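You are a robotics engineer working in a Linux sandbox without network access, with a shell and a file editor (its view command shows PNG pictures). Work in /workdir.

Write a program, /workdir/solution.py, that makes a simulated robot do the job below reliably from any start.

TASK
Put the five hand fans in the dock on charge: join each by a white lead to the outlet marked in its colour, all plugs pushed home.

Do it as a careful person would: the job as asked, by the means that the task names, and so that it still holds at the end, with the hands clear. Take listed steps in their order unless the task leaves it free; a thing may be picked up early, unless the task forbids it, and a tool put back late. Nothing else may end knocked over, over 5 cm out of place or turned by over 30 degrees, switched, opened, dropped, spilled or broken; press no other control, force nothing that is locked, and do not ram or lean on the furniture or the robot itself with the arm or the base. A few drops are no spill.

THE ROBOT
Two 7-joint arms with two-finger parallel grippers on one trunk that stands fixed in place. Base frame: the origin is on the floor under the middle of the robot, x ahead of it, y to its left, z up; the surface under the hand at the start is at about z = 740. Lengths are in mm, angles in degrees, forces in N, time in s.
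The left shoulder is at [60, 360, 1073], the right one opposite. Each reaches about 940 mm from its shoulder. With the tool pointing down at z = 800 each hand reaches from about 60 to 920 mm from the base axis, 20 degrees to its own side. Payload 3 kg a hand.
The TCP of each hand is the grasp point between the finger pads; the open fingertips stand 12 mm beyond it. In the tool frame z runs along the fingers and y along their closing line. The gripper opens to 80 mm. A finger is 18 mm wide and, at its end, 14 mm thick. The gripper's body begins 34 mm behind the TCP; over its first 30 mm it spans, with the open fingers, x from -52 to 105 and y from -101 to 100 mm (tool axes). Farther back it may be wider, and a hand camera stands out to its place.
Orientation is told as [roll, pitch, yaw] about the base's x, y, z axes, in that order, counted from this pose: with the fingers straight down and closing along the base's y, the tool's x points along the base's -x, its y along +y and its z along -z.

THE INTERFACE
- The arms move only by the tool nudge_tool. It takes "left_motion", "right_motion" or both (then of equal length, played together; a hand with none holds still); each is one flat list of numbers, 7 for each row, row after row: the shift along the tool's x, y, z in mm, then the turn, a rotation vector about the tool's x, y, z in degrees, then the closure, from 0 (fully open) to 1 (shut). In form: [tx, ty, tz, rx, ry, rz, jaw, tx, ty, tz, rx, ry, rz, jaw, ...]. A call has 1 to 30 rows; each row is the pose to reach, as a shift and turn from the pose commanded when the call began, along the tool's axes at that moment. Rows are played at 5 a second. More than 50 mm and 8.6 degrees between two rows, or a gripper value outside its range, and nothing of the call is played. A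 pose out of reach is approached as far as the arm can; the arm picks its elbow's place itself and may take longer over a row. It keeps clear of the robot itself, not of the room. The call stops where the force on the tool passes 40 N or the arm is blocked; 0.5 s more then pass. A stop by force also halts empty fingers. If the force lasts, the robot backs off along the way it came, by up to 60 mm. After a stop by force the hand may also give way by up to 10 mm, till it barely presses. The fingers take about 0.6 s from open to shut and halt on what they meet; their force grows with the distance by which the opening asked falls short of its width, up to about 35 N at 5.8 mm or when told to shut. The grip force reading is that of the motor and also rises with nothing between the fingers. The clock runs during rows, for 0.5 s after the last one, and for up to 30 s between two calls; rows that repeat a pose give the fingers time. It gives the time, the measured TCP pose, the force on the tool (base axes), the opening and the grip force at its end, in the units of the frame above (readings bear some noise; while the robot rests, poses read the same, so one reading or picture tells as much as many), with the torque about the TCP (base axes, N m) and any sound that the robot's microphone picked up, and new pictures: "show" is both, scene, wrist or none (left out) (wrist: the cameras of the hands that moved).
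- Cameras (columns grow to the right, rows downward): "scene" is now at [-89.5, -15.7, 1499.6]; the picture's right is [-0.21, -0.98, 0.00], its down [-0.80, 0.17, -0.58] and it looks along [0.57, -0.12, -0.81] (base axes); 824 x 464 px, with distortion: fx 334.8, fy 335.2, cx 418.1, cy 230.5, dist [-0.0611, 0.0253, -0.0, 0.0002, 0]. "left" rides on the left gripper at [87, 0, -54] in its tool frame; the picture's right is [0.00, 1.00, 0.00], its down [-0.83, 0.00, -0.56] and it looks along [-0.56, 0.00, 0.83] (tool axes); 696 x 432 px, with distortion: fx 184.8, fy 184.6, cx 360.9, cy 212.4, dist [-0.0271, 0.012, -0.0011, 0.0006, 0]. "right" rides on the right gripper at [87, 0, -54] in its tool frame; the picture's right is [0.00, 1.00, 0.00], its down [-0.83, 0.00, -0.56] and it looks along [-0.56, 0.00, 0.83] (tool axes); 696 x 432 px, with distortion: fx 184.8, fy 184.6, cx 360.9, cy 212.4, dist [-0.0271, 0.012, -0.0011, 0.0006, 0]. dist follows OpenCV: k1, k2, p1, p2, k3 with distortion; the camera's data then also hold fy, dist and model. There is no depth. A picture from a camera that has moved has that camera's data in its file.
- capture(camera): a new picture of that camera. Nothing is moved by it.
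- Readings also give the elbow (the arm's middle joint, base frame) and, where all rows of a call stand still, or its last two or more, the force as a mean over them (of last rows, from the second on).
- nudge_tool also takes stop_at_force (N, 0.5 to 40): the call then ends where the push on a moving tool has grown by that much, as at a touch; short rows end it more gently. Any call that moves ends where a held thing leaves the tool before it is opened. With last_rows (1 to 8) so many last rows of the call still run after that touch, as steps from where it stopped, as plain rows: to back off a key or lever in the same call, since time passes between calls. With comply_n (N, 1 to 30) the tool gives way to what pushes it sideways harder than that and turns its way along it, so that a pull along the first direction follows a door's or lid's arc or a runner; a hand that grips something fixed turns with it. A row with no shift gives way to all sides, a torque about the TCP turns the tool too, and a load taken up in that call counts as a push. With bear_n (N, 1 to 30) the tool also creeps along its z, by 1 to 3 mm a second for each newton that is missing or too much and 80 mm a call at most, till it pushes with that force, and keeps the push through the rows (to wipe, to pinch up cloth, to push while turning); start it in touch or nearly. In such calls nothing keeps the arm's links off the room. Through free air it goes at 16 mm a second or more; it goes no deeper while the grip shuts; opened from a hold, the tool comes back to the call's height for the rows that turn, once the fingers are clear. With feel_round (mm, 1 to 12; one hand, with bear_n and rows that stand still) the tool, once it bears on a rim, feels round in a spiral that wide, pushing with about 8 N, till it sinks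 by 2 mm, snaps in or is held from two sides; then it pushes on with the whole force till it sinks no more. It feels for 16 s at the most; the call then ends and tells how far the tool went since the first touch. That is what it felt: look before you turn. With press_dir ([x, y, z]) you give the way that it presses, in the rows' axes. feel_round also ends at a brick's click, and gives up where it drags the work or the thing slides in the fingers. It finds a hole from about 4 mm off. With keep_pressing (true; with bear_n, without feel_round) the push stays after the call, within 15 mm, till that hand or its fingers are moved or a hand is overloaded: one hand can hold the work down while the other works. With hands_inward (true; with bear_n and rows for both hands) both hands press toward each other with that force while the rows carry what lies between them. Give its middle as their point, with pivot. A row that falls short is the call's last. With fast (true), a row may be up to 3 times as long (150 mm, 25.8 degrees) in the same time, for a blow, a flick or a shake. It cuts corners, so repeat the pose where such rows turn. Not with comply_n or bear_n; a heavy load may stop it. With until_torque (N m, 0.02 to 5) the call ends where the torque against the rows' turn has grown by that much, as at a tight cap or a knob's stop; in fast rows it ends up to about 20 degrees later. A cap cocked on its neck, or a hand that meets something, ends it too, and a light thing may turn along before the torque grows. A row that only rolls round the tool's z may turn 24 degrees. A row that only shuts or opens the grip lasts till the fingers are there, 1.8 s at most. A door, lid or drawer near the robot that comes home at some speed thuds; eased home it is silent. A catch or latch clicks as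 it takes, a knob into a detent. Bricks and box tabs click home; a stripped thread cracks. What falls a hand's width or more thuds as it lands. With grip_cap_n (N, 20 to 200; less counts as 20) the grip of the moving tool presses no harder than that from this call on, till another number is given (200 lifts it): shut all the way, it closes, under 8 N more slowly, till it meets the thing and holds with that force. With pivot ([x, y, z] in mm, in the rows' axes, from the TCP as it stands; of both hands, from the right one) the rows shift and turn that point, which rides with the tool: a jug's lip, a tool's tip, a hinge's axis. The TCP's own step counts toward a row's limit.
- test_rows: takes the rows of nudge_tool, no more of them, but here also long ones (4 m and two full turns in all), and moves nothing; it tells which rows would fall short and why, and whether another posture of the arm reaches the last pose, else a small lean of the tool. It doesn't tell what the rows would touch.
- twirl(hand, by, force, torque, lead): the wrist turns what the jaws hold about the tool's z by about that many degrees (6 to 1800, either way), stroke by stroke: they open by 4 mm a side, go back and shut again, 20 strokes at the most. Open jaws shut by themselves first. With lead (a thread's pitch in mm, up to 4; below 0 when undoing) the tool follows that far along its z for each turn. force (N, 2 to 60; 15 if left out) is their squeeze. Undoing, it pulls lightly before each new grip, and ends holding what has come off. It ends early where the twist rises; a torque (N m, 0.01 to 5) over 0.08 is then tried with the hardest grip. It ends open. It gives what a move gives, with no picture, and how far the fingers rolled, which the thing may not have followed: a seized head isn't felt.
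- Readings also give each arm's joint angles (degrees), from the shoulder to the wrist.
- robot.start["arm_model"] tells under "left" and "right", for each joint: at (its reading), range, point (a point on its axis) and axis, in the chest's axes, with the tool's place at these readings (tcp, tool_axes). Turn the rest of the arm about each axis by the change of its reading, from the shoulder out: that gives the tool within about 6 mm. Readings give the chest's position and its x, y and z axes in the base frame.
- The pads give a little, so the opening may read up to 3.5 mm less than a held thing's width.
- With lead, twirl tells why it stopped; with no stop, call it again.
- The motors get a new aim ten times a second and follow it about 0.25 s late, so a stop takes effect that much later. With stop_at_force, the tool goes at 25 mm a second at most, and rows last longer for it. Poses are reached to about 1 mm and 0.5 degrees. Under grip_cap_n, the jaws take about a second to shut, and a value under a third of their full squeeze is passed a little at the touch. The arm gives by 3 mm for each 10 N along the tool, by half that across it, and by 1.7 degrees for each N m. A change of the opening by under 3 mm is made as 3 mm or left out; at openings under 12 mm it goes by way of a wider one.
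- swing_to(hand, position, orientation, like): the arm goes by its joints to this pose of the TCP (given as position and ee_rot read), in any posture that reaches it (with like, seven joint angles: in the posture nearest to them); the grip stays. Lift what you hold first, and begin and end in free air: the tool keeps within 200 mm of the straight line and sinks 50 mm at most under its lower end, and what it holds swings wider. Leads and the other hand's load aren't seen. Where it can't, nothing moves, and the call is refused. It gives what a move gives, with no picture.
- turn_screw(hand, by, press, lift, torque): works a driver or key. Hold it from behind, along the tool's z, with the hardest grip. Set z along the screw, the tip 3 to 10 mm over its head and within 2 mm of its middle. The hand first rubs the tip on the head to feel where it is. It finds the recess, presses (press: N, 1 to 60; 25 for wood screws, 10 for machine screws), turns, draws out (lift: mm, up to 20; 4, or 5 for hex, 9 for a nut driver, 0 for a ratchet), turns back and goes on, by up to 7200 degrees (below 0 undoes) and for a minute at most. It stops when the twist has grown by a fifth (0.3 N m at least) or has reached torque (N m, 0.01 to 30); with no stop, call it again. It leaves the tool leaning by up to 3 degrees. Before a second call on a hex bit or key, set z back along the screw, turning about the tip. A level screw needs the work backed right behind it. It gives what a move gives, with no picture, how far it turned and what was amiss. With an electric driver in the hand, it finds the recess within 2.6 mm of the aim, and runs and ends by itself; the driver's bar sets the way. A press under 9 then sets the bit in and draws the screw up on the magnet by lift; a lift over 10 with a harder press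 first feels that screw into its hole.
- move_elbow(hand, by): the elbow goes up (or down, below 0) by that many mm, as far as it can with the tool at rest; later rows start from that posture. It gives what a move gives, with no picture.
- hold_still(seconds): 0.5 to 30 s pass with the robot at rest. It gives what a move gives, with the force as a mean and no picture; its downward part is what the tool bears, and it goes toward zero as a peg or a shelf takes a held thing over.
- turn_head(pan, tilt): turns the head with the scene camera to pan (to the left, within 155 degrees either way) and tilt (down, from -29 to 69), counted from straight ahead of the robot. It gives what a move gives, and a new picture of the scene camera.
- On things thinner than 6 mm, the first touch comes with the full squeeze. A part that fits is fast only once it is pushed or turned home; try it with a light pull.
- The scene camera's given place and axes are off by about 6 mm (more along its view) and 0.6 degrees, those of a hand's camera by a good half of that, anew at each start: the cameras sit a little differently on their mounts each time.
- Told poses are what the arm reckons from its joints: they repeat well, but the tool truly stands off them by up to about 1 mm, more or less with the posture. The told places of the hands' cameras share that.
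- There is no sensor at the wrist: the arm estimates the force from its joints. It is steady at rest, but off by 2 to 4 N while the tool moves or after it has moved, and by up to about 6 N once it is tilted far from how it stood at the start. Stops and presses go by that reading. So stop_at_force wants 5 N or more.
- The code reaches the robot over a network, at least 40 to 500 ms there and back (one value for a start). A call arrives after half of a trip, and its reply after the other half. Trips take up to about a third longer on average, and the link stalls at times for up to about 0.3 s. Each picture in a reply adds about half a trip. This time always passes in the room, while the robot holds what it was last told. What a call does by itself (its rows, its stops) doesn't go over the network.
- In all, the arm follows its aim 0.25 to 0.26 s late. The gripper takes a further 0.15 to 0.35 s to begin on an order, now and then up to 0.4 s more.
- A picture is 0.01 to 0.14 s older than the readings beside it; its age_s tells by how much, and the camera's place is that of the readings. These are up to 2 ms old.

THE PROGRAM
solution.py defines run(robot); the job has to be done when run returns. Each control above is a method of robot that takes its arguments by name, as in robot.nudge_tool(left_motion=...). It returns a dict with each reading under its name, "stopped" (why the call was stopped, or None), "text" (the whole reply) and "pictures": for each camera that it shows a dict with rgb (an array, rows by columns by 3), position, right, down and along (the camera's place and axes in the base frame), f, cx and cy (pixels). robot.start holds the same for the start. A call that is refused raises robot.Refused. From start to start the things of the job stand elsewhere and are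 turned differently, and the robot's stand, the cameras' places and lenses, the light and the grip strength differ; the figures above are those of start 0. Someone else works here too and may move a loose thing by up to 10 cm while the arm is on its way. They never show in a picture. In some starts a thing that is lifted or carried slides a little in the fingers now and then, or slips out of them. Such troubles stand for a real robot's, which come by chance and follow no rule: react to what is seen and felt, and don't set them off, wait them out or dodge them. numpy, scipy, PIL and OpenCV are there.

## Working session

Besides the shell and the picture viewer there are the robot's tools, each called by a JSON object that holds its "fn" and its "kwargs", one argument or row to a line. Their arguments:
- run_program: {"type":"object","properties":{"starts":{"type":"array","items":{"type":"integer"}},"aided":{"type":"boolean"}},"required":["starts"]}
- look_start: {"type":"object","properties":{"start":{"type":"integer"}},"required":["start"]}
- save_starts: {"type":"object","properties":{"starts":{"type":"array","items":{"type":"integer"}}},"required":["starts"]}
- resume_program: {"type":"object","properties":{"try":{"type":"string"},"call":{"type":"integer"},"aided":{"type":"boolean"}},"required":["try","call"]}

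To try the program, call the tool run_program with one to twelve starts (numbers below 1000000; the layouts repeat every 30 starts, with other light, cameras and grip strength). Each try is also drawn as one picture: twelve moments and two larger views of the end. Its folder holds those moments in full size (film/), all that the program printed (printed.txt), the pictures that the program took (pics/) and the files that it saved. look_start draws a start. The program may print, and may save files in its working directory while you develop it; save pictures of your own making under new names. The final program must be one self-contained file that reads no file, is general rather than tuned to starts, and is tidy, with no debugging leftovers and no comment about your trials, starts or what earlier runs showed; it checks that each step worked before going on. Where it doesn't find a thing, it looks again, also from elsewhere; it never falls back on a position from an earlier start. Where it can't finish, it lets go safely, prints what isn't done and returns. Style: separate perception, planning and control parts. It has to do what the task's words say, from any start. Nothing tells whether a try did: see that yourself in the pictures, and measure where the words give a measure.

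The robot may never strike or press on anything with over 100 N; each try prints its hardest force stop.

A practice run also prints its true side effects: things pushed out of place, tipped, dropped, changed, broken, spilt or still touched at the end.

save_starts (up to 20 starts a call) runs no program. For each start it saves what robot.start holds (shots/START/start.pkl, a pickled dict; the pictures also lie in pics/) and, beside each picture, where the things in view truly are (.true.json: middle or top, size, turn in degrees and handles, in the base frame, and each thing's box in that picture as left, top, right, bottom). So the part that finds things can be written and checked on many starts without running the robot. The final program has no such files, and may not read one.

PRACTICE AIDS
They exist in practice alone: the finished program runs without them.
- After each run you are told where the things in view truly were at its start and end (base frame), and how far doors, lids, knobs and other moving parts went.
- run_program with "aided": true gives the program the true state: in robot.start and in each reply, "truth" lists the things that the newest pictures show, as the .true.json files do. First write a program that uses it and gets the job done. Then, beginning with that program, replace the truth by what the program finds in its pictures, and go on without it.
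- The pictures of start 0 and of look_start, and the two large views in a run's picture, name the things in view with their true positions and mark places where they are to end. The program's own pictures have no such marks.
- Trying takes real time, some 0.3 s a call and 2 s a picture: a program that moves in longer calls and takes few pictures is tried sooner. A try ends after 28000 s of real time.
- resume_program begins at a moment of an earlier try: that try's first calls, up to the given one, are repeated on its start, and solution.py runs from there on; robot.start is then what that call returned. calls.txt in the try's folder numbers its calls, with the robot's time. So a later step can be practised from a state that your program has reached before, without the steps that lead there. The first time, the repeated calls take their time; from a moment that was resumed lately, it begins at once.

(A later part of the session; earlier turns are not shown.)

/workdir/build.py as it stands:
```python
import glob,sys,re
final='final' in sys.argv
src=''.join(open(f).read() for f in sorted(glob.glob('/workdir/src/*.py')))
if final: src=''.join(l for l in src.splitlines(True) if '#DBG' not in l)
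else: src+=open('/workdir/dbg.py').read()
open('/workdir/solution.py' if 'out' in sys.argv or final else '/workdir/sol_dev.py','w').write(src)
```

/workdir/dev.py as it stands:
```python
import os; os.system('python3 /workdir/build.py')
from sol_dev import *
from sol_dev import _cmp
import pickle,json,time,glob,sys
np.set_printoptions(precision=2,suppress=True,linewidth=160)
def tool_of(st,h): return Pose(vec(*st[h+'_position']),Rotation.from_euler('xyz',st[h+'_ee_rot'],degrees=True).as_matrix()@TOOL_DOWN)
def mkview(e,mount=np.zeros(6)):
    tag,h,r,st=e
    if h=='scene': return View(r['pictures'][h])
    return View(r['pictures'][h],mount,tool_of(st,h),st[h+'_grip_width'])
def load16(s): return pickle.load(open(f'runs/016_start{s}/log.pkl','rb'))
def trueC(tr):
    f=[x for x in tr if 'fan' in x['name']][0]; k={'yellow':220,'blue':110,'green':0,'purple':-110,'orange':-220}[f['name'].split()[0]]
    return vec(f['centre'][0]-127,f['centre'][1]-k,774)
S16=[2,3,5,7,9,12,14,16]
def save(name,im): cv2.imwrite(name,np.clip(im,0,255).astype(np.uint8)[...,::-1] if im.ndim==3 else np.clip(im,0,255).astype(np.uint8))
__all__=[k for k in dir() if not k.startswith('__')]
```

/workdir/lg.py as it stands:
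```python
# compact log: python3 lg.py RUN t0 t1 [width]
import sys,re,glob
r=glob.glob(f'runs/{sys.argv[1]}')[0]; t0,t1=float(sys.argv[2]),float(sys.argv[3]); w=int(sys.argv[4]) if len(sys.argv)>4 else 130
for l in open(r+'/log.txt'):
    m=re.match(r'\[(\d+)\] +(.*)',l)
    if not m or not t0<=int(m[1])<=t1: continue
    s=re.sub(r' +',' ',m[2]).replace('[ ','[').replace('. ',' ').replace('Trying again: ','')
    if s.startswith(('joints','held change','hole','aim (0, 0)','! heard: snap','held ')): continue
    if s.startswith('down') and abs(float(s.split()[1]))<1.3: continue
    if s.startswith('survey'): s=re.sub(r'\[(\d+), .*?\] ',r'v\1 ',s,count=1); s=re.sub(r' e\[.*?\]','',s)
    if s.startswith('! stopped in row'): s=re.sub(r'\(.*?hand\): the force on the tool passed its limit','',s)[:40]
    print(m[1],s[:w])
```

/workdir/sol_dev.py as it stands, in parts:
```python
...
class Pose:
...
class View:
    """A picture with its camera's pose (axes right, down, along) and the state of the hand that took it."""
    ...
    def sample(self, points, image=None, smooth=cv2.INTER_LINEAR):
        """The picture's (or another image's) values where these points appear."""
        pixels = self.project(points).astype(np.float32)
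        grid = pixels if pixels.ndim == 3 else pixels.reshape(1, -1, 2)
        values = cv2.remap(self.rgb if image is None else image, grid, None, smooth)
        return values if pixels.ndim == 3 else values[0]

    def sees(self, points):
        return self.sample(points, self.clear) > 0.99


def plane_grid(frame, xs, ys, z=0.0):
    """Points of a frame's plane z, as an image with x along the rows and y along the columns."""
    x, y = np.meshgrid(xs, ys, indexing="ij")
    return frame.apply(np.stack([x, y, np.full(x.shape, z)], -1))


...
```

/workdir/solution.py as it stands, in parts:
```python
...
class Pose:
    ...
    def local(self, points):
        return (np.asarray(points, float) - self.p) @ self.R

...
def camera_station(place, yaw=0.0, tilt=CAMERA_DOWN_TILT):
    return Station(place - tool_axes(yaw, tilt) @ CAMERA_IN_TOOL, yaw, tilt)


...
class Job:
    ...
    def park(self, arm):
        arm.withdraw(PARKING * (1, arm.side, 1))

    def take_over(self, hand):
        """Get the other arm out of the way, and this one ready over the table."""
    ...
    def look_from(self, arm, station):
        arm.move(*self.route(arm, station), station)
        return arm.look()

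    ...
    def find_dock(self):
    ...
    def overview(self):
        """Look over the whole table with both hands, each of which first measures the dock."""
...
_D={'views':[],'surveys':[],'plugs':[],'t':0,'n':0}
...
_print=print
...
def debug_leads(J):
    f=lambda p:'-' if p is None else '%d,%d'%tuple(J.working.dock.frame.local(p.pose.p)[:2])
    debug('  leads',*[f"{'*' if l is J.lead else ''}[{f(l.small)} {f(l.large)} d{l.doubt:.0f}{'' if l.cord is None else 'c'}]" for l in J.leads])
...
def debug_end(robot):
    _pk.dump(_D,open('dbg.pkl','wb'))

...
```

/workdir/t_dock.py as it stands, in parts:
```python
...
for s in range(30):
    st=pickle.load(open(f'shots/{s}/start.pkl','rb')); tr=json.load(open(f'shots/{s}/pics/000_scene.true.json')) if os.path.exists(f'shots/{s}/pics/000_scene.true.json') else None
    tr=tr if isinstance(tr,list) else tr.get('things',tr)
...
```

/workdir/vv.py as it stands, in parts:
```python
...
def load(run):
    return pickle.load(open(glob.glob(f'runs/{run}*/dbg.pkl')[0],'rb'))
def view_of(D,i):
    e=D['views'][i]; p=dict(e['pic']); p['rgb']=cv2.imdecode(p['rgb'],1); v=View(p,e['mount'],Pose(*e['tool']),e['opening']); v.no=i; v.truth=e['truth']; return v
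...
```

View /workdir/v/m.png

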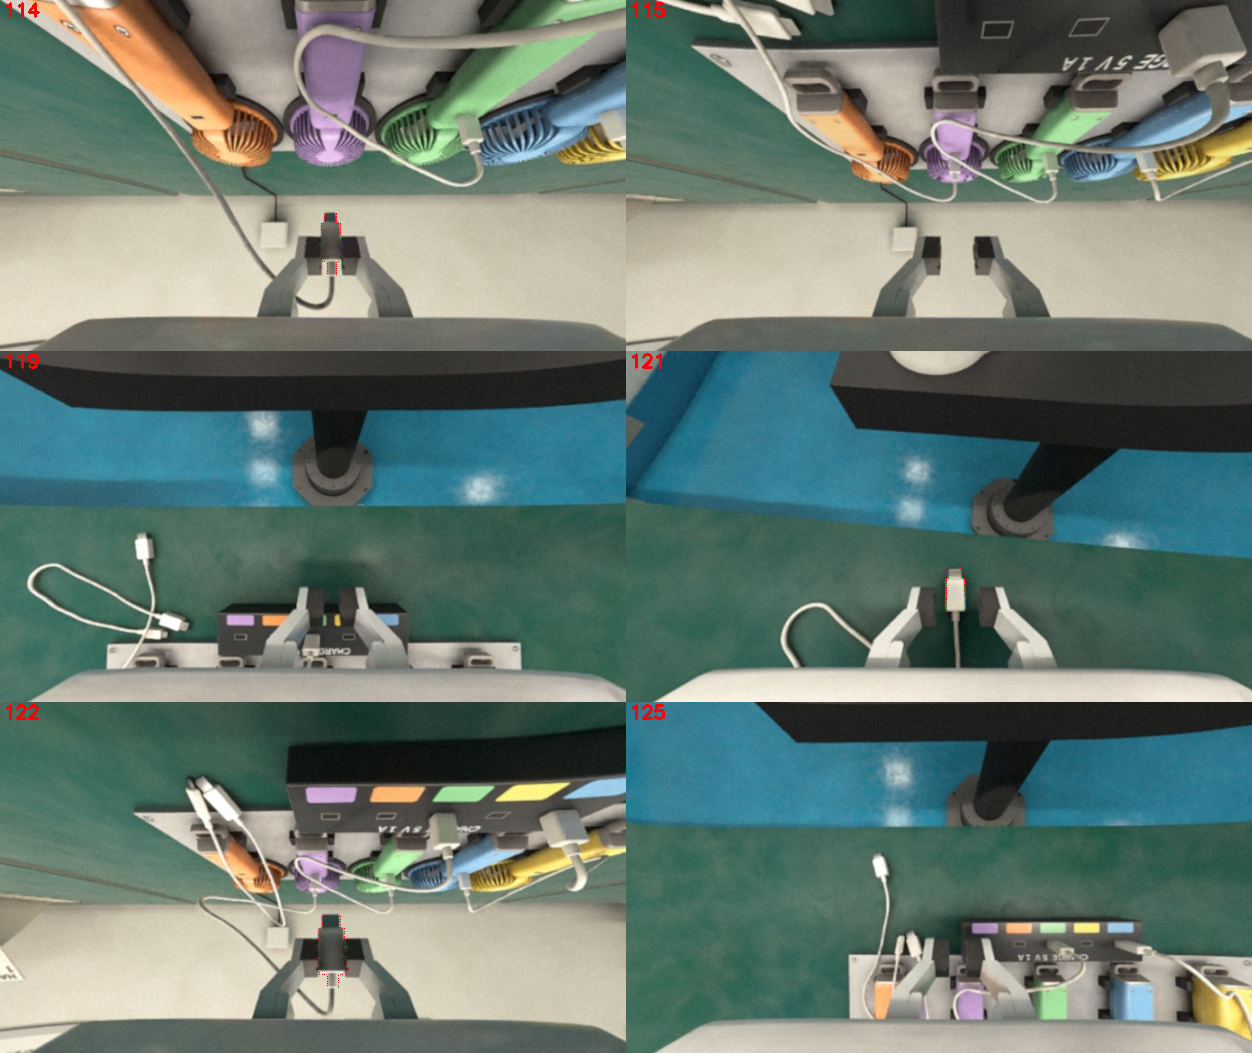

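```bash
cd /workdir; python3 lg.py 032_start15 727 2300 120 | grep -v "^[0-9]* \(push\|! stop\|after\|close\|grip\|down\|caged\|tether\|survey\|cord\)" | head -60; echo; grep -h "passed its limit at [0-9]* N" runs/032_start15/log.txt | awk '{for(i=1;i<NF;i++) if($i=="at"&&$(i+1)>33) print $1,$(i+1)}'; python3 lg.py 032_start9 70 1500 120 | grep -v "^[0-9]* \(push\|! stop\|after\|close\|grip\|down\|caged\|tether\|survey\|cord\)"
```

```text
727 leads [-71,-167 -108,-159 d17c] [7,-196 -30,-197 d13c] *[- -118,150 d16] [- - d60]
727 carry large 0.0 [400.8 239 755 ] [16.2 0 0 ] [375.3 268.6 744.9] 15.0
775 leads [-71,-167 -109,-159 d17c] [7,-196 -30,-197 d14c] *[- -142,176 d16] [- 13,153 d82]
775 carry large 0.0 [376.5 265.4 754.6] [0 0 0.] [385.4 298.6 744.9] -0.0
823 ! left hand out of reach, approached as far as the arm can: row 4 (row 4: joint 6 at its end (1 is at the shoulder); sho
823 stopped out of reach [1.5 1.7 -0.9]
823 SETBACK the left arm didn't get through.
855 leads [-71,-167 -109,-160 d17c] [7,-196 -30,-198 d13c] [-4,185 - d60] *[- -133,209 d60] [- - d60]
855 carry large 0.0 [385.4 298 756.8] [5 0 0.] [395.4 328.6 744.9] -15.0
905 leads [-71,-167 -109,-160 d19c] [8,-196 -30,-198 d13c] [-4,185 - d60] *[- -124,238 d23] [- 11,193 d70]
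905 carry large 0.0 [394.8 327 757.8] [-13.7 0 0 ] [375.1 178.6 744.9] -0.0
960 leads [-71,-167 -109,-160 d18c] [8,-196 -29,-198 d14c] [-2,184 - d60] *[- - d60] [- -147,96 d108]
960 SETBACK the large plug isn't in sight.
995 leads [-71,-168 -109,-161 d16c] [8,-197 -29,-199 d13c] [-1,185 - d60] [-181,-12 - d60] *[- 13,195 d81] [- -147,94 d38]
1021 haul 30.0 8.13 [537.1 235 766.6] -81.71 [405.3 268.9 744.1] -75.0
1072 leads [-72,-167 -109,-159 d21c] [7,-196 -30,-197 d14c] [-127,175 - d60] *[- - d60] [- -106,182 d44]
1072 SETBACK the large plug isn't in sight.
1108 leads [-71,-168 -109,-160 d14c] [8,-197 -29,-199 d11c] [-126,174 - d60] *[- - d60] [- -106,181 d22]
1136 SETBACK the large plug isn't in sight.
1160 leads [-71,-167 -109,-160 d20c] [-127,175 - d60] [7,-197 -30,-198 d14c] *[- - d60] [- -107,182 d25]
1185 haul 70.0 7.35 [529 252.4 993.9] 42.51 [444.2 223.4 744.9] 75.0
1195 SETBACK the fingers missed the cord.
1216 leads [-71,-167 -109,-159 d17c] [7,-196 -30,-197 d13c] [-127,175 - d60] *[- - d60] [- -107,182 d26]
1245 haul 10.0 2.26 [478.6 119.9 961.5] -88.1 [404 163.5 744.9] 105.0
1257 SETBACK the fingers missed the cord.
1278 leads [-71,-167 -109,-159 d17c] [7,-196 -30,-197 d11c] [-127,175 - d60] *[- - d60] [- -106,182 d21]
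1307 haul 10.0 0.93 [407.5 244.5 926.9] -21.64 [434.4 328.5 744.9] -30.0
1318 SETBACK the fingers missed the cord.
1338 leads [-72,-168 -109,-161 d15c] [7,-197 -30,-198 d9c] [-126,174 - d60] *[- - d60] [- -106,180 d18]
1364 SETBACK the large plug isn't in sight.
1369 FAN 3 -170.0
1384 leads [8,-198 -29,-199 d13c] *[-71,-168 -109,-161 d14c] [-126,174 - d60] [-181,-12 - d60] [- - d60] [- -106,181 d19]
1448 leads [8,-197 -29,-199 d11c] [-126,174 - d60] [-180,-11 - d60] *[- -87,-147 d29] [- - d60] [- -106,181 d18]
1448 carry large 0.0 [433 -59 752.8] [-3.6 0 0 ] [406.8 -61.1 744.1] -0.0
1510 FAN 0 -170.0
1529 leads [8,-197 -30,-197 d13c] *[-127,175 - d60] [- - d60] [- -107,182 d25]
1529 haul 25.0 3.42 [412.9 227.6 759 ] -71.04 [404.4 328.5 744.1] -60.0
1585 leads [7,-196 -30,-197 d12c] *[-128,239 - d60] [- -106,246 d47] [- - d60]
1585 haul 65.0 9.55 [446 267 759.2] -19.85 [394.6 403.6 744.1] -45.0
1648 leads [7,-196 -30,-198 d11c] [- -96,331 d32] [- - d60] *[- -117,293 d60]
1648 SETBACK the small plug isn't in sight.
1679 leads [7,-196 -30,-197 d12c] *[-116,320 -96,331 d61c] [- -117,293 d64] [- - d60]
1679 haul 45.0 5.27 [440.8 360.3 765 ] -63.32 [404.8 478.5 744.1] -45.0
1740 leads [7,-196 -30,-197 d12c] *[-118,372 - d60] [- -112,311 d31] [- - d60]
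1740 carry small 0.0 [401.2 460.7 754.8] [-56.4 0 0 ] [405.9 523.5 744.1] -60.0
1768 SETBACK the small plug stood on its edge.
1791 leads *[-113,432 - d60] [7,-196 -30,-197 d15c] [- -112,311 d30] [- - d60]
1791 carry small 0.0 [406.3 521.1 754.8] [-61.9 0 0 ] [465.9 538.4 744.1] -60.0
1822 SETBACK the small plug stood on its edge.
1844 leads [7,-196 -30,-197 d13c] *[-54,447 - d60] [- -110,314 d33] [- - d60]
1844 haul 10.0 1.9 [475.9 507.7 752.4] -70.08 [434.7 463.5 744.1] -30.0
1902 leads [7,-197 -30,-197 d13c] *[-80,379 - d60] [- -109,315 d32] [- - d60]
1902 carry small 0.0 [439.5 467.6 754.8] [-69 0 0.] [485.8 508.3 744.1] -75.0
1935 SETBACK the small plug stood on its edge.
1958 leads [7,-196 -30,-197 d11c] *[-35,419 - d60] [- -103,315 d31] [- - d60] [- -98,294 d60]
1958 carry small 0.0 [484.8 507.5 754.8] [-80.5 0 0 ] [535.9 538.2 744.1] -75.0
1992 SETBACK the small plug stood on its edge.
2015 leads [7,-196 -30,-197 d13c] *[13,447 - d60] [- -104,315 d33] [- - d60]
2039 haul 10.0 6.23 [531.8 505.8 752.4] 86.31 [434.9 538.5 744.1] -75.0
2085 leads [7,-196 -30,-198 d13c] *[-80,453 -98,294 d108c] [- -102,315 d68] [- - d60]

[2219] 40
[2513] 40
93 leads [-94,208 -128,222 d6c] [-2,191 -41,191 d10c] *[-66,50 -103,58 d16c] [-37,-153 -75,-152 d14c] [-71,-241 -109,-240 d
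93 carry small 2.5 [451.8 -18.8 752.9] [-104.1 0 0 ] [377.2 30.2 743.5] -90.0
163 leads [-93,208 -128,222 d2c] [-37,-152 -75,-152 d10c] [-2,191 -41,191 d10c] [-71,-240 -110,-240 d11c] *[- -87,70 d20]
163 carry large 0.0 [433.6 10.5 754.2] [-45.6 0 0 ] [377.1 0.2 744.2] -15.0
184 stopped stopped in row 6 (right hand): the held thing left the tool; the commanded pose is now the [3.2 -0.4 1.8]
184 SETBACK the right arm didn't get through.
199 leads [-93,207 -128,222 d3c] [-37,-153 -75,-151 d15c] [-2,191 -41,191 d10c] [-71,-241 -110,-240 d14c] *[- -90,67 d24]
199 carry large 0.0 [430.8 7.1 754.3] [-41.5 0 0 ] [377 -29.8 744.2] -15.0
240 leads [-93,208 -128,222 d4c] [-2,191 -40,191 d10c] [-37,-153 -75,-151 d14c] [-72,-241 -110,-240 d15c] *[- -140,28 d16]
280 FAN 1 -170.0
297 leads *[-93,209 -128,223 d7c] [-37,-152 -75,-150 d15c] [-3,192 -41,192 d16c] [-71,-239 -110,-238 d17c]
352 leads [-37,-152 -75,-150 d13c] [-2,191 -40,192 d25c] [-71,-239 -110,-238 d16c] *[- -83,200 d25]
352 carry large 0.0 [437.1 140.1 752.8] [-14.5 0 0 ] [426.6 134.6 744.1] -15.0
399 aim (1.4, 0) [0.5 -0.2 2 ]
404 aim (-1.4, 0) [-1.3 -0.4 2.7]
425 FAN 3 -170.0
441 leads [-3,190 -38,192 d13c] [-37,-153 -75,-152 d13c] *[-72,-241 -110,-240 d14c]
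441 carry small 2.3 [448 -301.3 754.9] [-91.4 15 0 ] [396.6 -194.9 743.5] -75.0
490 leads *[-112,-173 -112,-238 d42c] [-4,190 -38,192 d10c] [-37,-153 -76,-151 d13c]
544 leads [-3,190 -38,192 d10c] [-37,-153 -76,-151 d86] *[- -94,-214 d31]
573 ! right hand out of reach, approached as far as the arm can: row 1 (row 1: joint 6 at its end (1 is at the shoulder); sh
573 stopped out of reach [4.7 -2.9 0.2]
573 SETBACK the right arm didn't get through.
599 leads [-37,-153 -76,-151 d87] [-4,190 -38,192 d11c] *[- -95,-213 d24]
599 carry large 0.75 [430 -272.5 755.9] [11.5 0 0 ] [396.5 -254.9 744.2] 15.0
636 leads [-4,190 -38,192 d12c] [-37,-153 -76,-151 d85] *[- -122,-194 d24]
666 ! right hand out of reach, approached as far as the arm can: row 1 (row 1: joint 6 at its end (1 is at the shoulder); sh
666 stopped out of reach [5.5 -0.7 0.4]
666 SETBACK the right arm didn't get through.
694 leads [-4,190 -38,192 d11c] [-37,-152 -76,-151 d86] *[- -121,-193 d15]
694 carry large 0.0 [398.8 -253.7 752.9] [17.9 0 0 ] [396.5 -224.9 744.2] -0.0
737 leads [-4,191 -39,192 d12c] [-37,-153 -76,-152 d13c] *[- -120,-164 d16]
737 carry large 0.0 [400.4 -224 752.9] [6.3 0 0 ] [386.6 -194.8 744.2] -15.0
786 leads [-4,191 -39,192 d12c] [-36,-153 -76,-151 d15c] *[- -119,-136 d18]
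786 carry large 0.0 [400.9 -196.3 753.7] [-0.5 0 0 ] [376.7 -164.8 744.2] -0.0
827 ! right hand out of reach, approached as far as the arm can: row 1 (row 1: joint 6 at its end (1 is at the shoulder); sh
827 stopped out of reach [4.3 -0.6 -0.1]
827 SETBACK the right arm didn't get through.
856 leads [-4,191 -39,193 d20c] [-36,-152 -76,-150 d17c] *[- -139,-104 d16]
856 carry large 0.0 [379.3 -165.1 752.8] [4.3 0 0 ] [375.2 -135.1 744.1] 15.0
904 aim (1.4, 0) [1.4 0.2 0.7]
910 aim (-1.4, 0) [-1.1 -0.1 2.3]
916 aim (0, 1.4) [-0.7 1.2 1.5]
955 FAN 0 -170.0
969 leads [-36,-152 -76,-150 d13c] *[-4,191 -39,193 d20c]
969 carry large 1.0 [481.3 132.3 752.8] [82.2 0 0 ] [396.6 134.7 744.1] 75.0
1010 leads [-36,-152 -76,-150 d12c] *[-4,191 -123,196 d13c]
1010 carry small 0.75 [515.7 125.3 752.8] [-93.5 0 0 ] [436.4 104.5 743.4] 90.0
1051 leads [-37,-152 -76,-150 d12c] *[-84,165 -124,195 d13c]
1106 leads [-37,-152 -76,-150 d15c] *[- -76,198 d24]
1145 FAN 4 -170.0
1162 leads *[-37,-152 -76,-152 d13c]
1162 carry large 0.0 [444 -212 752.9] [-92.5 0 0 ] [396.6 -209.9 744.2] -75.0
1202 leads *[-37,-152 -123,-150 d12c]
1202 carry small 0.0 [483.5 -213.1 752.9] [-91.1 0 0 ] [446.6 -210 743.5] -105.0
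1235 stopped stopped in row 5 (right hand): the held thing left the tool; the commanded pose is now the [2.5 0.9 2.4]
1235 SETBACK the right arm didn't get through.
1251 leads *[-70,-140 -123,-151 d21c]
1285 ! right hand out of reach, approached as far as the arm can: row 12 (row 12: joint 6 at its end (1 is at the shoulder); 
1309 leads *[- -71,-169 d25]
1309 carry large 1.95 [444.4 -227.2 754.9] [-26.4 15 0 ] [406.5 -224.9 744.2] -0.0
1354 leads *[- -98,-167 d18]
1354 carry large 0.0 [421.6 -227.8 752.9] [-21.6 0 0 ] [406.5 -254.9 744.2] -0.0
1417 final 202
```

```bash
cd /workdir; ls shots | tr '\n' ' '; ls shots/10 shots/10/pics; cat > d20.py <<'EOF'
from dev import *
ims=[]
for s in map(int,sys.argv[1:]):
    st=pickle.load(open(f'shots/{s}/start.pkl','rb'))
    tr=[]
    for f in glob.glob(f'shots/{s}/pics/*.true.json'):
        j=json.load(open(f)); tr+= j if isinstance(j,list) else j.get('things',[])
    C=trueC(tr); g=plane_grid(Pose(C,np.eye(3)),np.arange(40,-190,-1.5),np.arange(480,-480,-1.5),-31)
    im=np.zeros(g.shape,np.float32); best=np.full(g.shape[:2],np.inf)
    for h in ('scene','left','right'):
        v=View(st['pictures'][h]) if h=='scene' else View(st['pictures'][h],np.zeros(6),tool_of(st,h),80)
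        r=v.camera.p-g; c=np.where(v.sees(g),(r**2).sum(2)/r[...,2]/v.focal[0],np.inf); b=c<best; best[b]=c[b]; im[b]=v.sample(g)[b]
    im=im.astype(np.uint8); cv2.putText(im,str(s),(3,16),0,.6,(255,0,0),2); ims.append(im)
save('v/m.png',np.vstack([np.hstack(ims[i:i+2]) for i in range(0,len(ims),2)]))
EOF
python3 d20.py 10 11 13 14 16 17 18 19 20 21 22 23 24 25 26 27 28 29
```

```text
0 1 10 11 12 13 14 15 16 17 18 19 2 20 21 22 23 24 25 26 27 28 29 3 4 5 6 7 8 9 shots/10:
pics
start.pkl

shots/10/pics:
000_left.json
000_left.png
000_left.true.json
000_right.json
000_right.png
000_right.true.json
000_scene.json
000_scene.png
000_scene.true.json
```

View /workdir/v/m.png

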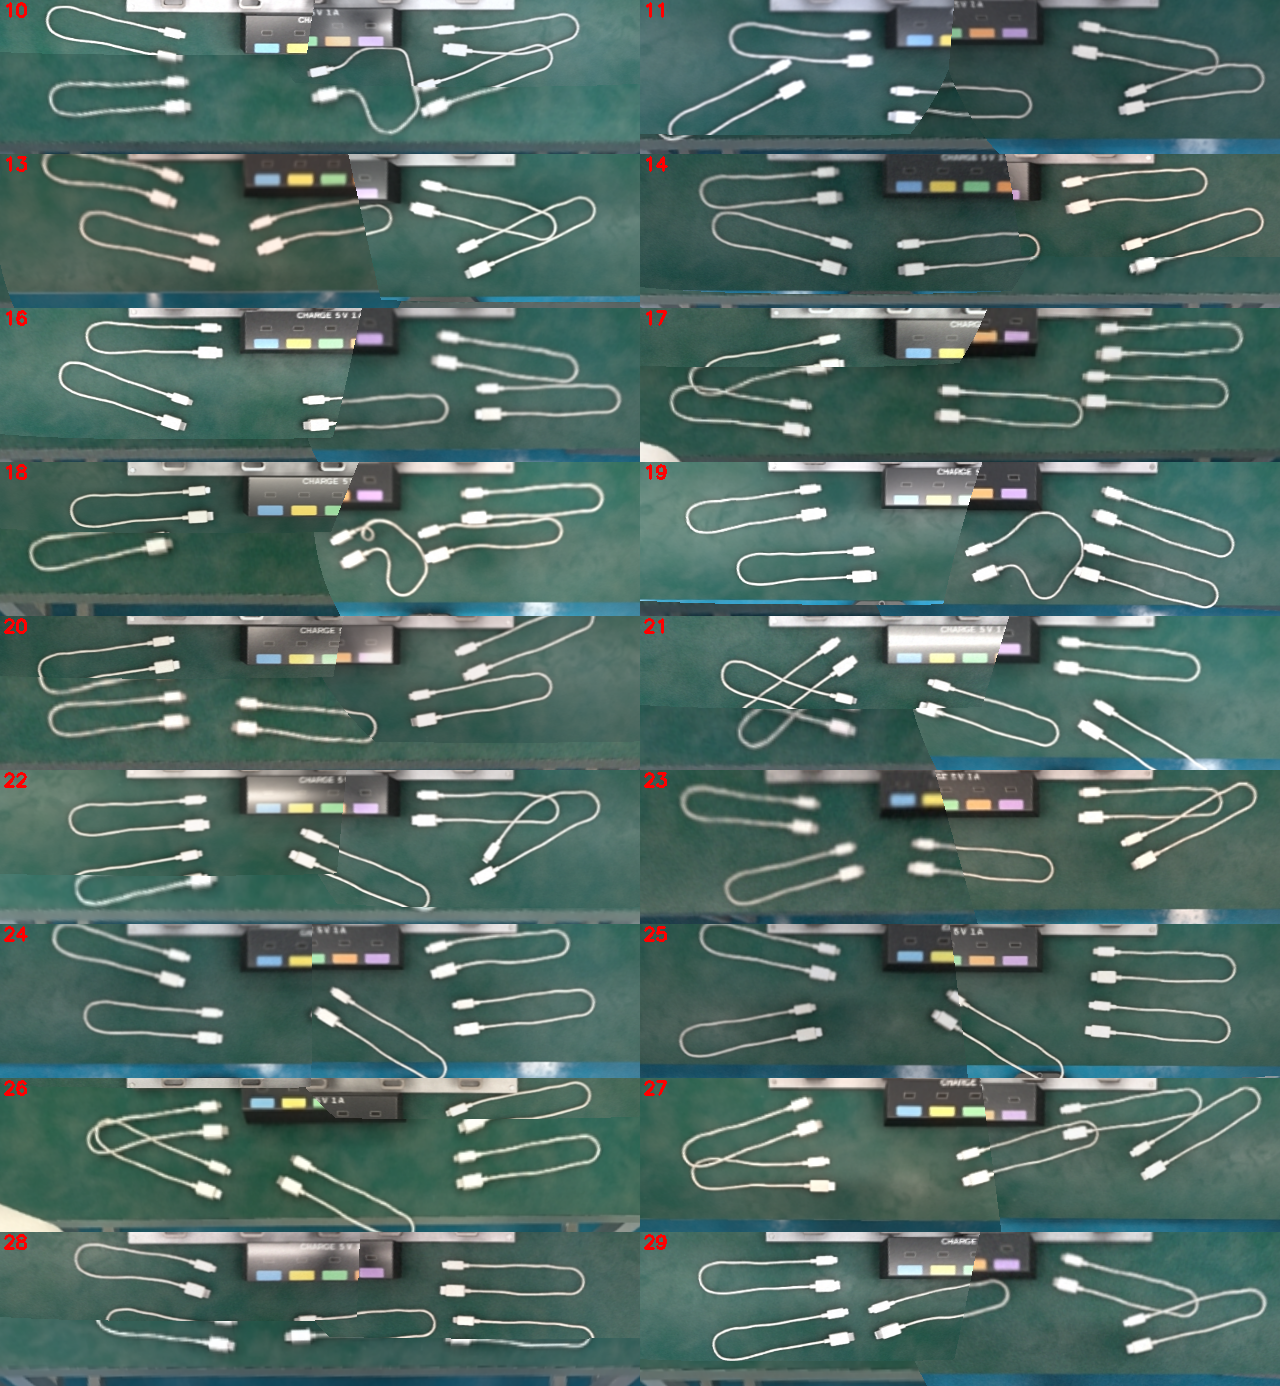

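```bash
cd /workdir
python3 build.py out; cat >> solution.py <<'EOF'

def run(robot):
    J=Job(robot)
    for arm in J.arms.values(): J.park(arm)
    J.rough_dock=J.find_dock(); J.overview(); debug_leads(J)
    L=[l for l in J.leads if l.cord is not None]; X=[]
    for a,b in itertools.combinations(L,2):
        d=np.linalg.norm(a.cord[:,None]-b.cord,axis=2)
        for i,j in np.argwhere((d<4.5)&(d==ndimage.minimum_filter(d,7))):
            if all(np.linalg.norm(a.cord[i]-x)>8 for x in X): X.append(a.cord[i])
    _D['X']=[]; _D['cords']=[l.cord for l in L]
    for hand in ('right','left'):
        mine=[x for x in X if (J.working.dock.frame.local(x)[1]>0)==(hand=='left')]
        if mine:
            arm=J.take_over(hand); c=np.mean(mine,0)
            for dx,dy in ((0,0),(-25,30),(-25,-30)):
                v=J.look_from(arm,camera_station(c+(dx,dy,113),0,0)); _D['X'].append((v.no,mine))
    _print(len(L),len(X)); debug_end(robot)
EOF
```

```text
(no output)
```

{"fn": "run_program", "kwargs": {
  "starts": [0,13,15,21,22,23,26,29],
  "aided": true
}}

```text
start 0: the program ran to its end; ended at 100 s after 51 calls; force stops 0; side effects: none; picture: runs/035_start0/film.png
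truly, at the start (base frame, mm): white lead middle [469.0, 284.0, 742.0]; large plug middle [478.0, 170.0, 744.0], turned -171.0 degrees; small plug middle [513.0, 188.0, 744.0], turned -169.0 degrees; white lead middle [440.0, 307.0, 743.0]; large plug middle [400.0, 208.0, 744.0], turned 175.0 degrees; small plug middle [424.0, 196.0, 744.0], turned 162.0 degrees; white lead middle [362.0, -39.0, 742.0]; large plug middle [400.0, 65.0, 744.0], turned -30.0 degrees; small plug middle [433.0, 46.0, 744.0], turned -30.0 degrees; white lead middle [491.0, -382.0, 743.0]; large plug middle [516.0, -266.0, 744.0], turned -15.0 degrees; small plug middle [532.0, -293.0, 744.0], turned -8.0 degrees; white lead middle [433.0, -429.0, 745.0]; large plug middle [390.0, -329.0, 744.0], turned 22.0 degrees; small plug middle [328.0, -411.0, 730.0], turned 122.0 degrees; yellow hand fan middle [647.0, 160.0, 769.0], turned -90.0 degrees
truly, at the end (base frame, mm): white lead middle [469.0, 284.0, 742.0]; large plug middle [478.0, 170.0, 744.0], turned -171.0 degrees; small plug middle [513.0, 188.0, 744.0], turned -169.0 degrees; white lead middle [440.0, 307.0, 743.0]; large plug middle [400.0, 208.0, 744.0], turned 175.0 degrees; small plug middle [424.0, 196.0, 744.0], turned 162.0 degrees; white lead middle [362.0, -39.0, 742.0]; large plug middle [400.0, 65.0, 744.0], turned -30.0 degrees; small plug middle [433.0, 46.0, 744.0], turned -30.0 degrees; white lead middle [491.0, -382.0, 743.0]; large plug middle [516.0, -266.0, 744.0], turned -15.0 degrees; small plug middle [532.0, -293.0, 744.0], turned -8.0 degrees; white lead middle [433.0, -429.0, 745.0]; large plug middle [390.0, -329.0, 744.0], turned 22.0 degrees; small plug middle [328.0, -411.0, 730.0], turned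 122.0 degrees; yellow hand fan middle [647.0, 160.0, 769.0], turned -90.0 degrees
4 2

start 13: the program ran to its end; ended at 115 s after 51 calls; force stops 0; side effects: none; picture: runs/035_start13/film.png
truly, at the start (base frame, mm): white lead middle [532.0, 232.0, 742.0]; large plug middle [488.0, 133.0, 744.0], turned 160.0 degrees; small plug middle [523.0, 120.0, 744.0], turned 160.0 degrees; white lead middle [435.0, 177.0, 742.0]; large plug middle [390.0, 76.0, 744.0], turned 166.0 degrees; small plug middle [427.0, 67.0, 744.0], turned 166.0 degrees; white lead middle [459.0, -133.0, 742.0]; large plug middle [416.0, -33.0, 744.0], turned 20.0 degrees; small plug middle [452.0, -20.0, 744.0], turned 20.0 degrees; white lead middle [472.0, -380.0, 743.0]; large plug middle [480.0, -267.0, 744.0], turned -14.0 degrees; small plug middle [515.0, -280.0, 744.0], turned -12.0 degrees; white lead middle [454.0, -441.0, 743.0]; large plug middle [393.0, -348.0, 744.0], turned 24.0 degrees; small plug middle [427.0, -333.0, 744.0], turned 23.0 degrees; orange hand fan middle [647.0, -330.0, 769.0], turned -90.0 degrees
truly, at the end (base frame, mm): white lead middle [532.0, 232.0, 742.0]; large plug middle [488.0, 133.0, 744.0], turned 160.0 degrees; small plug middle [523.0, 120.0, 744.0], turned 160.0 degrees; white lead middle [435.0, 177.0, 742.0]; large plug middle [390.0, 76.0, 744.0], turned 166.0 degrees; small plug middle [427.0, 67.0, 744.0], turned 166.0 degrees; white lead middle [459.0, -133.0, 742.0]; large plug middle [416.0, -33.0, 744.0], turned 20.0 degrees; small plug middle [452.0, -20.0, 744.0], turned 20.0 degrees; white lead middle [472.0, -380.0, 743.0]; large plug middle [480.0, -267.0, 744.0], turned -14.0 degrees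; small plug middle [515.0, -280.0, 744.0], turned -12.0 degrees; white lead middle [454.0, -441.0, 743.0]; large plug middle [393.0, -348.0, 744.0], turned 24.0 degrees; small plug middle [427.0, -333.0, 744.0], turned 23.0 degrees; orange hand fan middle [647.0, -330.0, 769.0], turned -90.0 degrees
5 5

start 15: the program ran to its end; ended at 104 s after 51 calls; force stops 0; side effects: none; picture: runs/035_start15/film.png
truly, at the start (base frame, mm): white lead middle [486.0, 404.0, 744.0]; large plug middle [487.0, 293.0, 745.0], turned -170.0 degrees; small plug middle [524.0, 300.0, 744.0], turned -171.0 degrees; white lead middle [467.0, 347.0, 743.0]; large plug middle [391.0, 266.0, 744.0], turned 149.0 degrees; small plug middle [424.0, 246.0, 744.0], turned 147.0 degrees; white lead middle [458.0, -2.0, 750.0]; large plug middle [414.0, 30.0, 744.0], turned 29.0 degrees; small plug middle [448.0, 48.0, 744.0], turned 28.0 degrees; white lead middle [512.0, -218.0, 742.0]; large plug middle [490.0, -109.0, 744.0], turned 2.0 degrees; small plug middle [528.0, -108.0, 744.0], turned 2.0 degrees; white lead middle [407.0, -182.0, 742.0]; large plug middle [411.0, -71.0, 744.0], turned -12.0 degrees; small plug middle [448.0, -78.0, 744.0], turned -12.0 degrees; yellow hand fan middle [647.0, 310.0, 769.0], turned -90.0 degrees
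truly, at the end (base frame, mm): white lead middle [486.0, 404.0, 744.0]; large plug middle [487.0, 293.0, 745.0], turned -170.0 degrees; small plug middle [524.0, 300.0, 744.0], turned -171.0 degrees; white lead middle [467.0, 347.0, 743.0]; large plug middle [391.0, 266.0, 744.0], turned 149.0 degrees; small plug middle [424.0, 246.0, 744.0], turned 147.0 degrees; white lead middle [458.0, -2.0, 750.0]; large plug middle [414.0, 30.0, 744.0], turned 29.0 degrees; small plug middle [448.0, 48.0, 744.0], turned 28.0 degrees; white lead middle [512.0, -218.0, 742.0]; large plug middle [490.0, -109.0, 744.0], turned 2.0 degrees; small plug middle [528.0, -108.0, 744.0], turned 2.0 degrees; white lead middle [407.0, -182.0, 742.0]; large plug middle [411.0, -71.0, 744.0], turned -12.0 degrees; small plug middle [448.0, -78.0, 744.0], turned -12.0 degrees; yellow hand fan middle [647.0, 310.0, 769.0], turned -90.0 degrees
4 8

start 21: the program ran to its end; ended at 79 s after 43 calls; force stops 0; side effects: none; picture: runs/035_start21/film.png
truly, at the start (base frame, mm): white lead middle [434.0, 217.0, 742.0]; large plug middle [484.0, 119.0, 744.0], turned -145.0 degrees; small plug middle [515.0, 142.0, 744.0], turned -145.0 degrees; white lead middle [453.0, 228.0, 744.0]; large plug middle [402.0, 129.0, 745.0], turned 164.0 degrees; small plug middle [437.0, 119.0, 744.0], turned 167.0 degrees; white lead middle [406.0, -128.0, 742.0]; large plug middle [420.0, -18.0, 744.0], turned -17.0 degrees; small plug middle [456.0, -29.0, 744.0], turned -17.0 degrees; white lead middle [492.0, -335.0, 742.0]; large plug middle [483.0, -224.0, 744.0], turned -5.0 degrees; small plug middle [521.0, -228.0, 744.0], turned -5.0 degrees; white lead middle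 [351.0, -364.0, 740.0]; large plug middle [391.0, -260.0, 744.0], turned -31.0 degrees; small plug middle [423.0, -280.0, 744.0], turned -31.0 degrees; yellow hand fan middle [647.0, 160.0, 769.0], turned -90.0 degrees
truly, at the end (base frame, mm): white lead middle [434.0, 217.0, 742.0]; large plug middle [484.0, 119.0, 744.0], turned -145.0 degrees; small plug middle [515.0, 142.0, 744.0], turned -145.0 degrees; white lead middle [453.0, 228.0, 744.0]; large plug middle [402.0, 129.0, 745.0], turned 164.0 degrees; small plug middle [437.0, 119.0, 744.0], turned 167.0 degrees; white lead middle [406.0, -128.0, 742.0]; large plug middle [420.0, -18.0, 744.0], turned -17.0 degrees; small plug middle [456.0, -29.0, 744.0], turned -17.0 degrees; white lead middle [492.0, -335.0, 742.0]; large plug middle [483.0, -224.0, 744.0], turned -5.0 degrees; small plug middle [521.0, -228.0, 744.0], turned -5.0 degrees; white lead middle [351.0, -364.0, 740.0]; large plug middle [391.0, -260.0, 744.0], turned -31.0 degrees; small plug middle [423.0, -280.0, 744.0], turned -31.0 degrees; orange hand fan middle [647.0, -280.0, 769.0], turned -90.0 degrees
3 0

start 22: the program ran to its end; ended at 100 s after 51 calls; force stops 0; side effects: none; picture: runs/035_start22/film.png
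truly, at the start (base frame, mm): white lead middle [535.0, 239.0, 742.0]; large plug middle [524.0, 129.0, 744.0], turned -176.0 degrees; small plug middle [561.0, 131.0, 744.0], turned -176.0 degrees; white lead middle [439.0, 241.0, 742.0]; large plug middle [440.0, 130.0, 744.0], turned -170.0 degrees; small plug middle [478.0, 137.0, 744.0], turned -170.0 degrees; white lead middle [445.0, -145.0, 742.0]; large plug middle [471.0, -37.0, 744.0], turned -23.0 degrees; small plug middle [506.0, -52.0, 744.0], turned -23.0 degrees; white lead middle [553.0, -333.0, 742.0]; large plug middle [535.0, -222.0, 744.0], turned 1.0 degrees; small plug middle [572.0, -226.0, 744.0], turned -1.0 degrees; white lead middle [532.0, -402.0, 743.0]; large plug middle [454.0, -308.0, 744.0], turned 27.0 degrees; small plug middle [490.0, -319.0, 744.0], turned 55.0 degrees; yellow hand fan middle [697.0, 160.0, 769.0], turned -90.0 degrees
truly, at the end (base frame, mm): white lead middle [535.0, 239.0, 742.0]; large plug middle [524.0, 129.0, 744.0], turned -176.0 degrees; small plug middle [561.0, 131.0, 744.0], turned -176.0 degrees; white lead middle [439.0, 241.0, 742.0]; large plug middle [440.0, 130.0, 744.0], turned -170.0 degrees; small plug middle [478.0, 137.0, 744.0], turned -170.0 degrees; white lead middle [445.0, -145.0, 742.0]; large plug middle [471.0, -37.0, 744.0], turned -23.0 degrees; small plug middle [506.0, -52.0, 744.0], turned -23.0 degrees; white lead middle [553.0, -333.0, 742.0]; large plug middle [535.0, -222.0, 744.0], turned 1.0 degrees; small plug middle [572.0, -226.0, 744.0], turned -1.0 degrees; white lead middle [532.0, -402.0, 743.0]; large plug middle [454.0, -308.0, 744.0], turned 27.0 degrees; small plug middle [490.0, -319.0, 744.0],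 turned 55.0 degrees; orange hand fan middle [697.0, -280.0, 769.0], turned -90.0 degrees
5 2

start 23: the program ran to its end; ended at 95 s after 51 calls; force stops 0; side effects: none; picture: runs/035_start23/film.png
truly, at the start (base frame, mm): white lead middle [560.0, 232.0, 742.0]; large plug middle [526.0, 126.0, 744.0], turned 172.0 degrees; small plug middle [564.0, 121.0, 744.0], turned 172.0 degrees; white lead middle [448.0, 167.0, 742.0]; large plug middle [456.0, 56.0, 744.0], turned -166.0 degrees; small plug middle [493.0, 65.0, 744.0], turned -166.0 degrees; white lead middle [469.0, -167.0, 742.0]; large plug middle [461.0, -56.0, 744.0], turned -6.0 degrees; small plug middle [499.0, -60.0, 744.0], turned -6.0 degrees; white lead middle [561.0, -421.0, 742.0]; large plug middle [538.0, -312.0, 744.0], turned 2.0 degrees; small plug middle [576.0, -311.0, 744.0], turned 2.0 degrees; white lead middle [540.0, -479.0, 743.0]; large plug middle [475.0, -390.0, 744.0], turned 28.0 degrees; small plug middle [507.0, -373.0, 744.0], turned 23.0 degrees; orange hand fan middle [697.0, -330.0, 769.0], turned -90.0 degrees
truly, at the end (base frame, mm): white lead middle [560.0, 232.0, 742.0]; large plug middle [526.0, 126.0, 744.0], turned 172.0 degrees; small plug middle [564.0, 121.0, 744.0], turned 172.0 degrees; white lead middle [448.0, 167.0, 742.0]; large plug middle [456.0, 56.0, 744.0], turned -166.0 degrees; small plug middle [493.0, 65.0, 744.0], turned -166.0 degrees; white lead middle [469.0, -167.0, 742.0]; large plug middle [461.0, -56.0, 744.0], turned -6.0 degrees; small plug middle [499.0, -60.0, 744.0], turned -6.0 degrees; white lead middle [561.0, -421.0, 742.0]; large plug middle [538.0, -312.0, 744.0], turned 2.0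 degrees; small plug middle [576.0, -311.0, 744.0], turned 2.0 degrees; white lead middle [540.0, -479.0, 743.0]; large plug middle [475.0, -390.0, 744.0], turned 28.0 degrees; small plug middle [507.0, -373.0, 744.0], turned 23.0 degrees; orange hand fan middle [697.0, -330.0, 769.0], turned -90.0 degrees
5 2

start 26: the program ran to its end; ended at 100 s after 51 calls; force stops 0; side effects: none; picture: runs/035_start26/film.png
truly, at the start (base frame, mm): white lead middle [380.0, 321.0, 745.0]; large plug middle [377.0, 209.0, 744.0], turned -178.0 degrees; small plug middle [415.0, 217.0, 744.0], turned -174.0 degrees; white lead middle [351.0, 312.0, 743.0]; large plug middle [290.0, 220.0, 744.0], turned 160.0 degrees; small plug middle [325.0, 203.0, 744.0], turned 157.0 degrees; white lead middle [261.0, -14.0, 742.0]; large plug middle [294.0, 92.0, 744.0], turned -27.0 degrees; small plug middle [328.0, 75.0, 744.0], turned -27.0 degrees; white lead middle [429.0, -277.0, 742.0]; large plug middle [385.0, -178.0, 744.0], turned 20.0 degrees; small plug middle [420.0, -165.0, 744.0], turned 20.0 degrees; white lead middle [336.0, -281.0, 742.0]; large plug middle [299.0, -176.0, 744.0], turned 10.0 degrees; small plug middle [336.0, -169.0, 744.0], turned 10.0 degrees; orange hand fan middle [547.0, -180.0, 769.0], turned -90.0 degrees
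truly, at the end (base frame, mm): white lead middle [380.0, 321.0, 745.0]; large plug middle [377.0, 209.0, 744.0], turned -178.0 degrees; small plug middle [415.0, 217.0, 744.0], turned -174.0 degrees; white lead middle [351.0, 312.0, 743.0]; large plug middle [290.0, 220.0, 744.0], turned 160.0 degrees; small plug middle [325.0, 203.0, 744.0], turned 157.0 degrees; white lead middle [261.0, -14.0, 742.0]; large plug middle [294.0, 92.0, 744.0], turned -27.0 degrees; small plug middle [328.0, 75.0, 744.0], turned -27.0 degrees; white lead middle [429.0, -277.0, 742.0]; large plug middle [385.0, -178.0, 744.0], turned 20.0 degrees; small plug middle [420.0, -165.0, 744.0], turned 20.0 degrees; white lead middle [336.0, -281.0, 742.0]; large plug middle [299.0, -176.0, 744.0], turned 10.0 degrees; small plug middle [336.0, -169.0, 744.0], turned 10.0 degrees; yellow hand fan middle [547.0, 260.0, 769.0], turned -90.0 degrees
5 7

start 29: the program ran to its end; ended at 115 s after 51 calls; force stops 0; side effects: none; picture: runs/035_start29/film.png
truly, at the start (base frame, mm): white lead middle [544.0, 402.0, 742.0]; large plug middle [529.0, 292.0, 744.0], turned -178.0 degrees; small plug middle [567.0, 294.0, 744.0], turned -178.0 degrees; white lead middle [450.0, 382.0, 742.0]; large plug middle [451.0, 271.0, 744.0], turned -170.0 degrees; small plug middle [488.0, 277.0, 744.0], turned -170.0 degrees; white lead middle [507.0, 95.0, 742.0]; large plug middle [463.0, 195.0, 744.0], turned 19.0 degrees; small plug middle [499.0, 208.0, 744.0], turned 19.0 degrees; white lead middle [522.0, -188.0, 742.0]; large plug middle [531.0, -77.0, 744.0], turned -15.0 degrees; small plug middle [568.0, -86.0, 744.0], turned -15.0 degrees; white lead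 middle [490.0, -288.0, 743.0]; large plug middle [442.0, -186.0, 744.0], turned 15.0 degrees; small plug middle [480.0, -179.0, 744.0], turned 17.0 degrees; yellow hand fan middle [697.0, 310.0, 769.0], turned -90.0 degrees
truly, at the end (base frame, mm): white lead middle [544.0, 402.0, 742.0]; large plug middle [529.0, 292.0, 744.0], turned -178.0 degrees; small plug middle [567.0, 294.0, 744.0], turned -178.0 degrees; white lead middle [450.0, 382.0, 742.0]; large plug middle [451.0, 271.0, 744.0], turned -170.0 degrees; small plug middle [488.0, 277.0, 744.0], turned -170.0 degrees; white lead middle [507.0, 95.0, 742.0]; large plug middle [463.0, 195.0, 744.0], turned 19.0 degrees; small plug middle [499.0, 208.0, 744.0], turned 19.0 degrees; white lead middle [522.0, -188.0, 742.0]; large plug middle [531.0, -77.0, 744.0], turned -15.0 degrees; small plug middle [568.0, -86.0, 744.0], turned -15.0 degrees; white lead middle [490.0, -288.0, 743.0]; large plug middle [442.0, -186.0, 744.0], turned 15.0 degrees; small plug middle [480.0, -179.0, 744.0], turned 17.0 degrees; orange hand fan middle [697.0, -130.0, 769.0], turned -90.0 degrees
5 2
```

```bash
cd /workdir; cat > d21.py <<'EOF'
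from vv import *
ims=[]
for s in sys.argv[1:]:
    D=load(f'035_start{s}')
    for no,X in D['X'][::3]:
        v=view_of(D,no); c=np.mean(X,0); g=plane_grid(Pose(c+(0,0,2),np.eye(3)),np.arange(50,-50,-.28),np.arange(60,-60,-.28))
        im=v.sample(g,smooth=cv2.INTER_CUBIC).clip(0,255).astype(np.uint8); cv2.putText(im,str(s),(3,16),0,.6,(255,0,0),2); ims.append(im)
ims+=[ims[0]*0]*(-len(ims)%3)
save('v/m.png',np.vstack([np.hstack(ims[i:i+3]) for i in range(0,len(ims),3)]))
EOF
python3 d21.py 0 13 15 22 23 26 29
```

```text
(no output)
```

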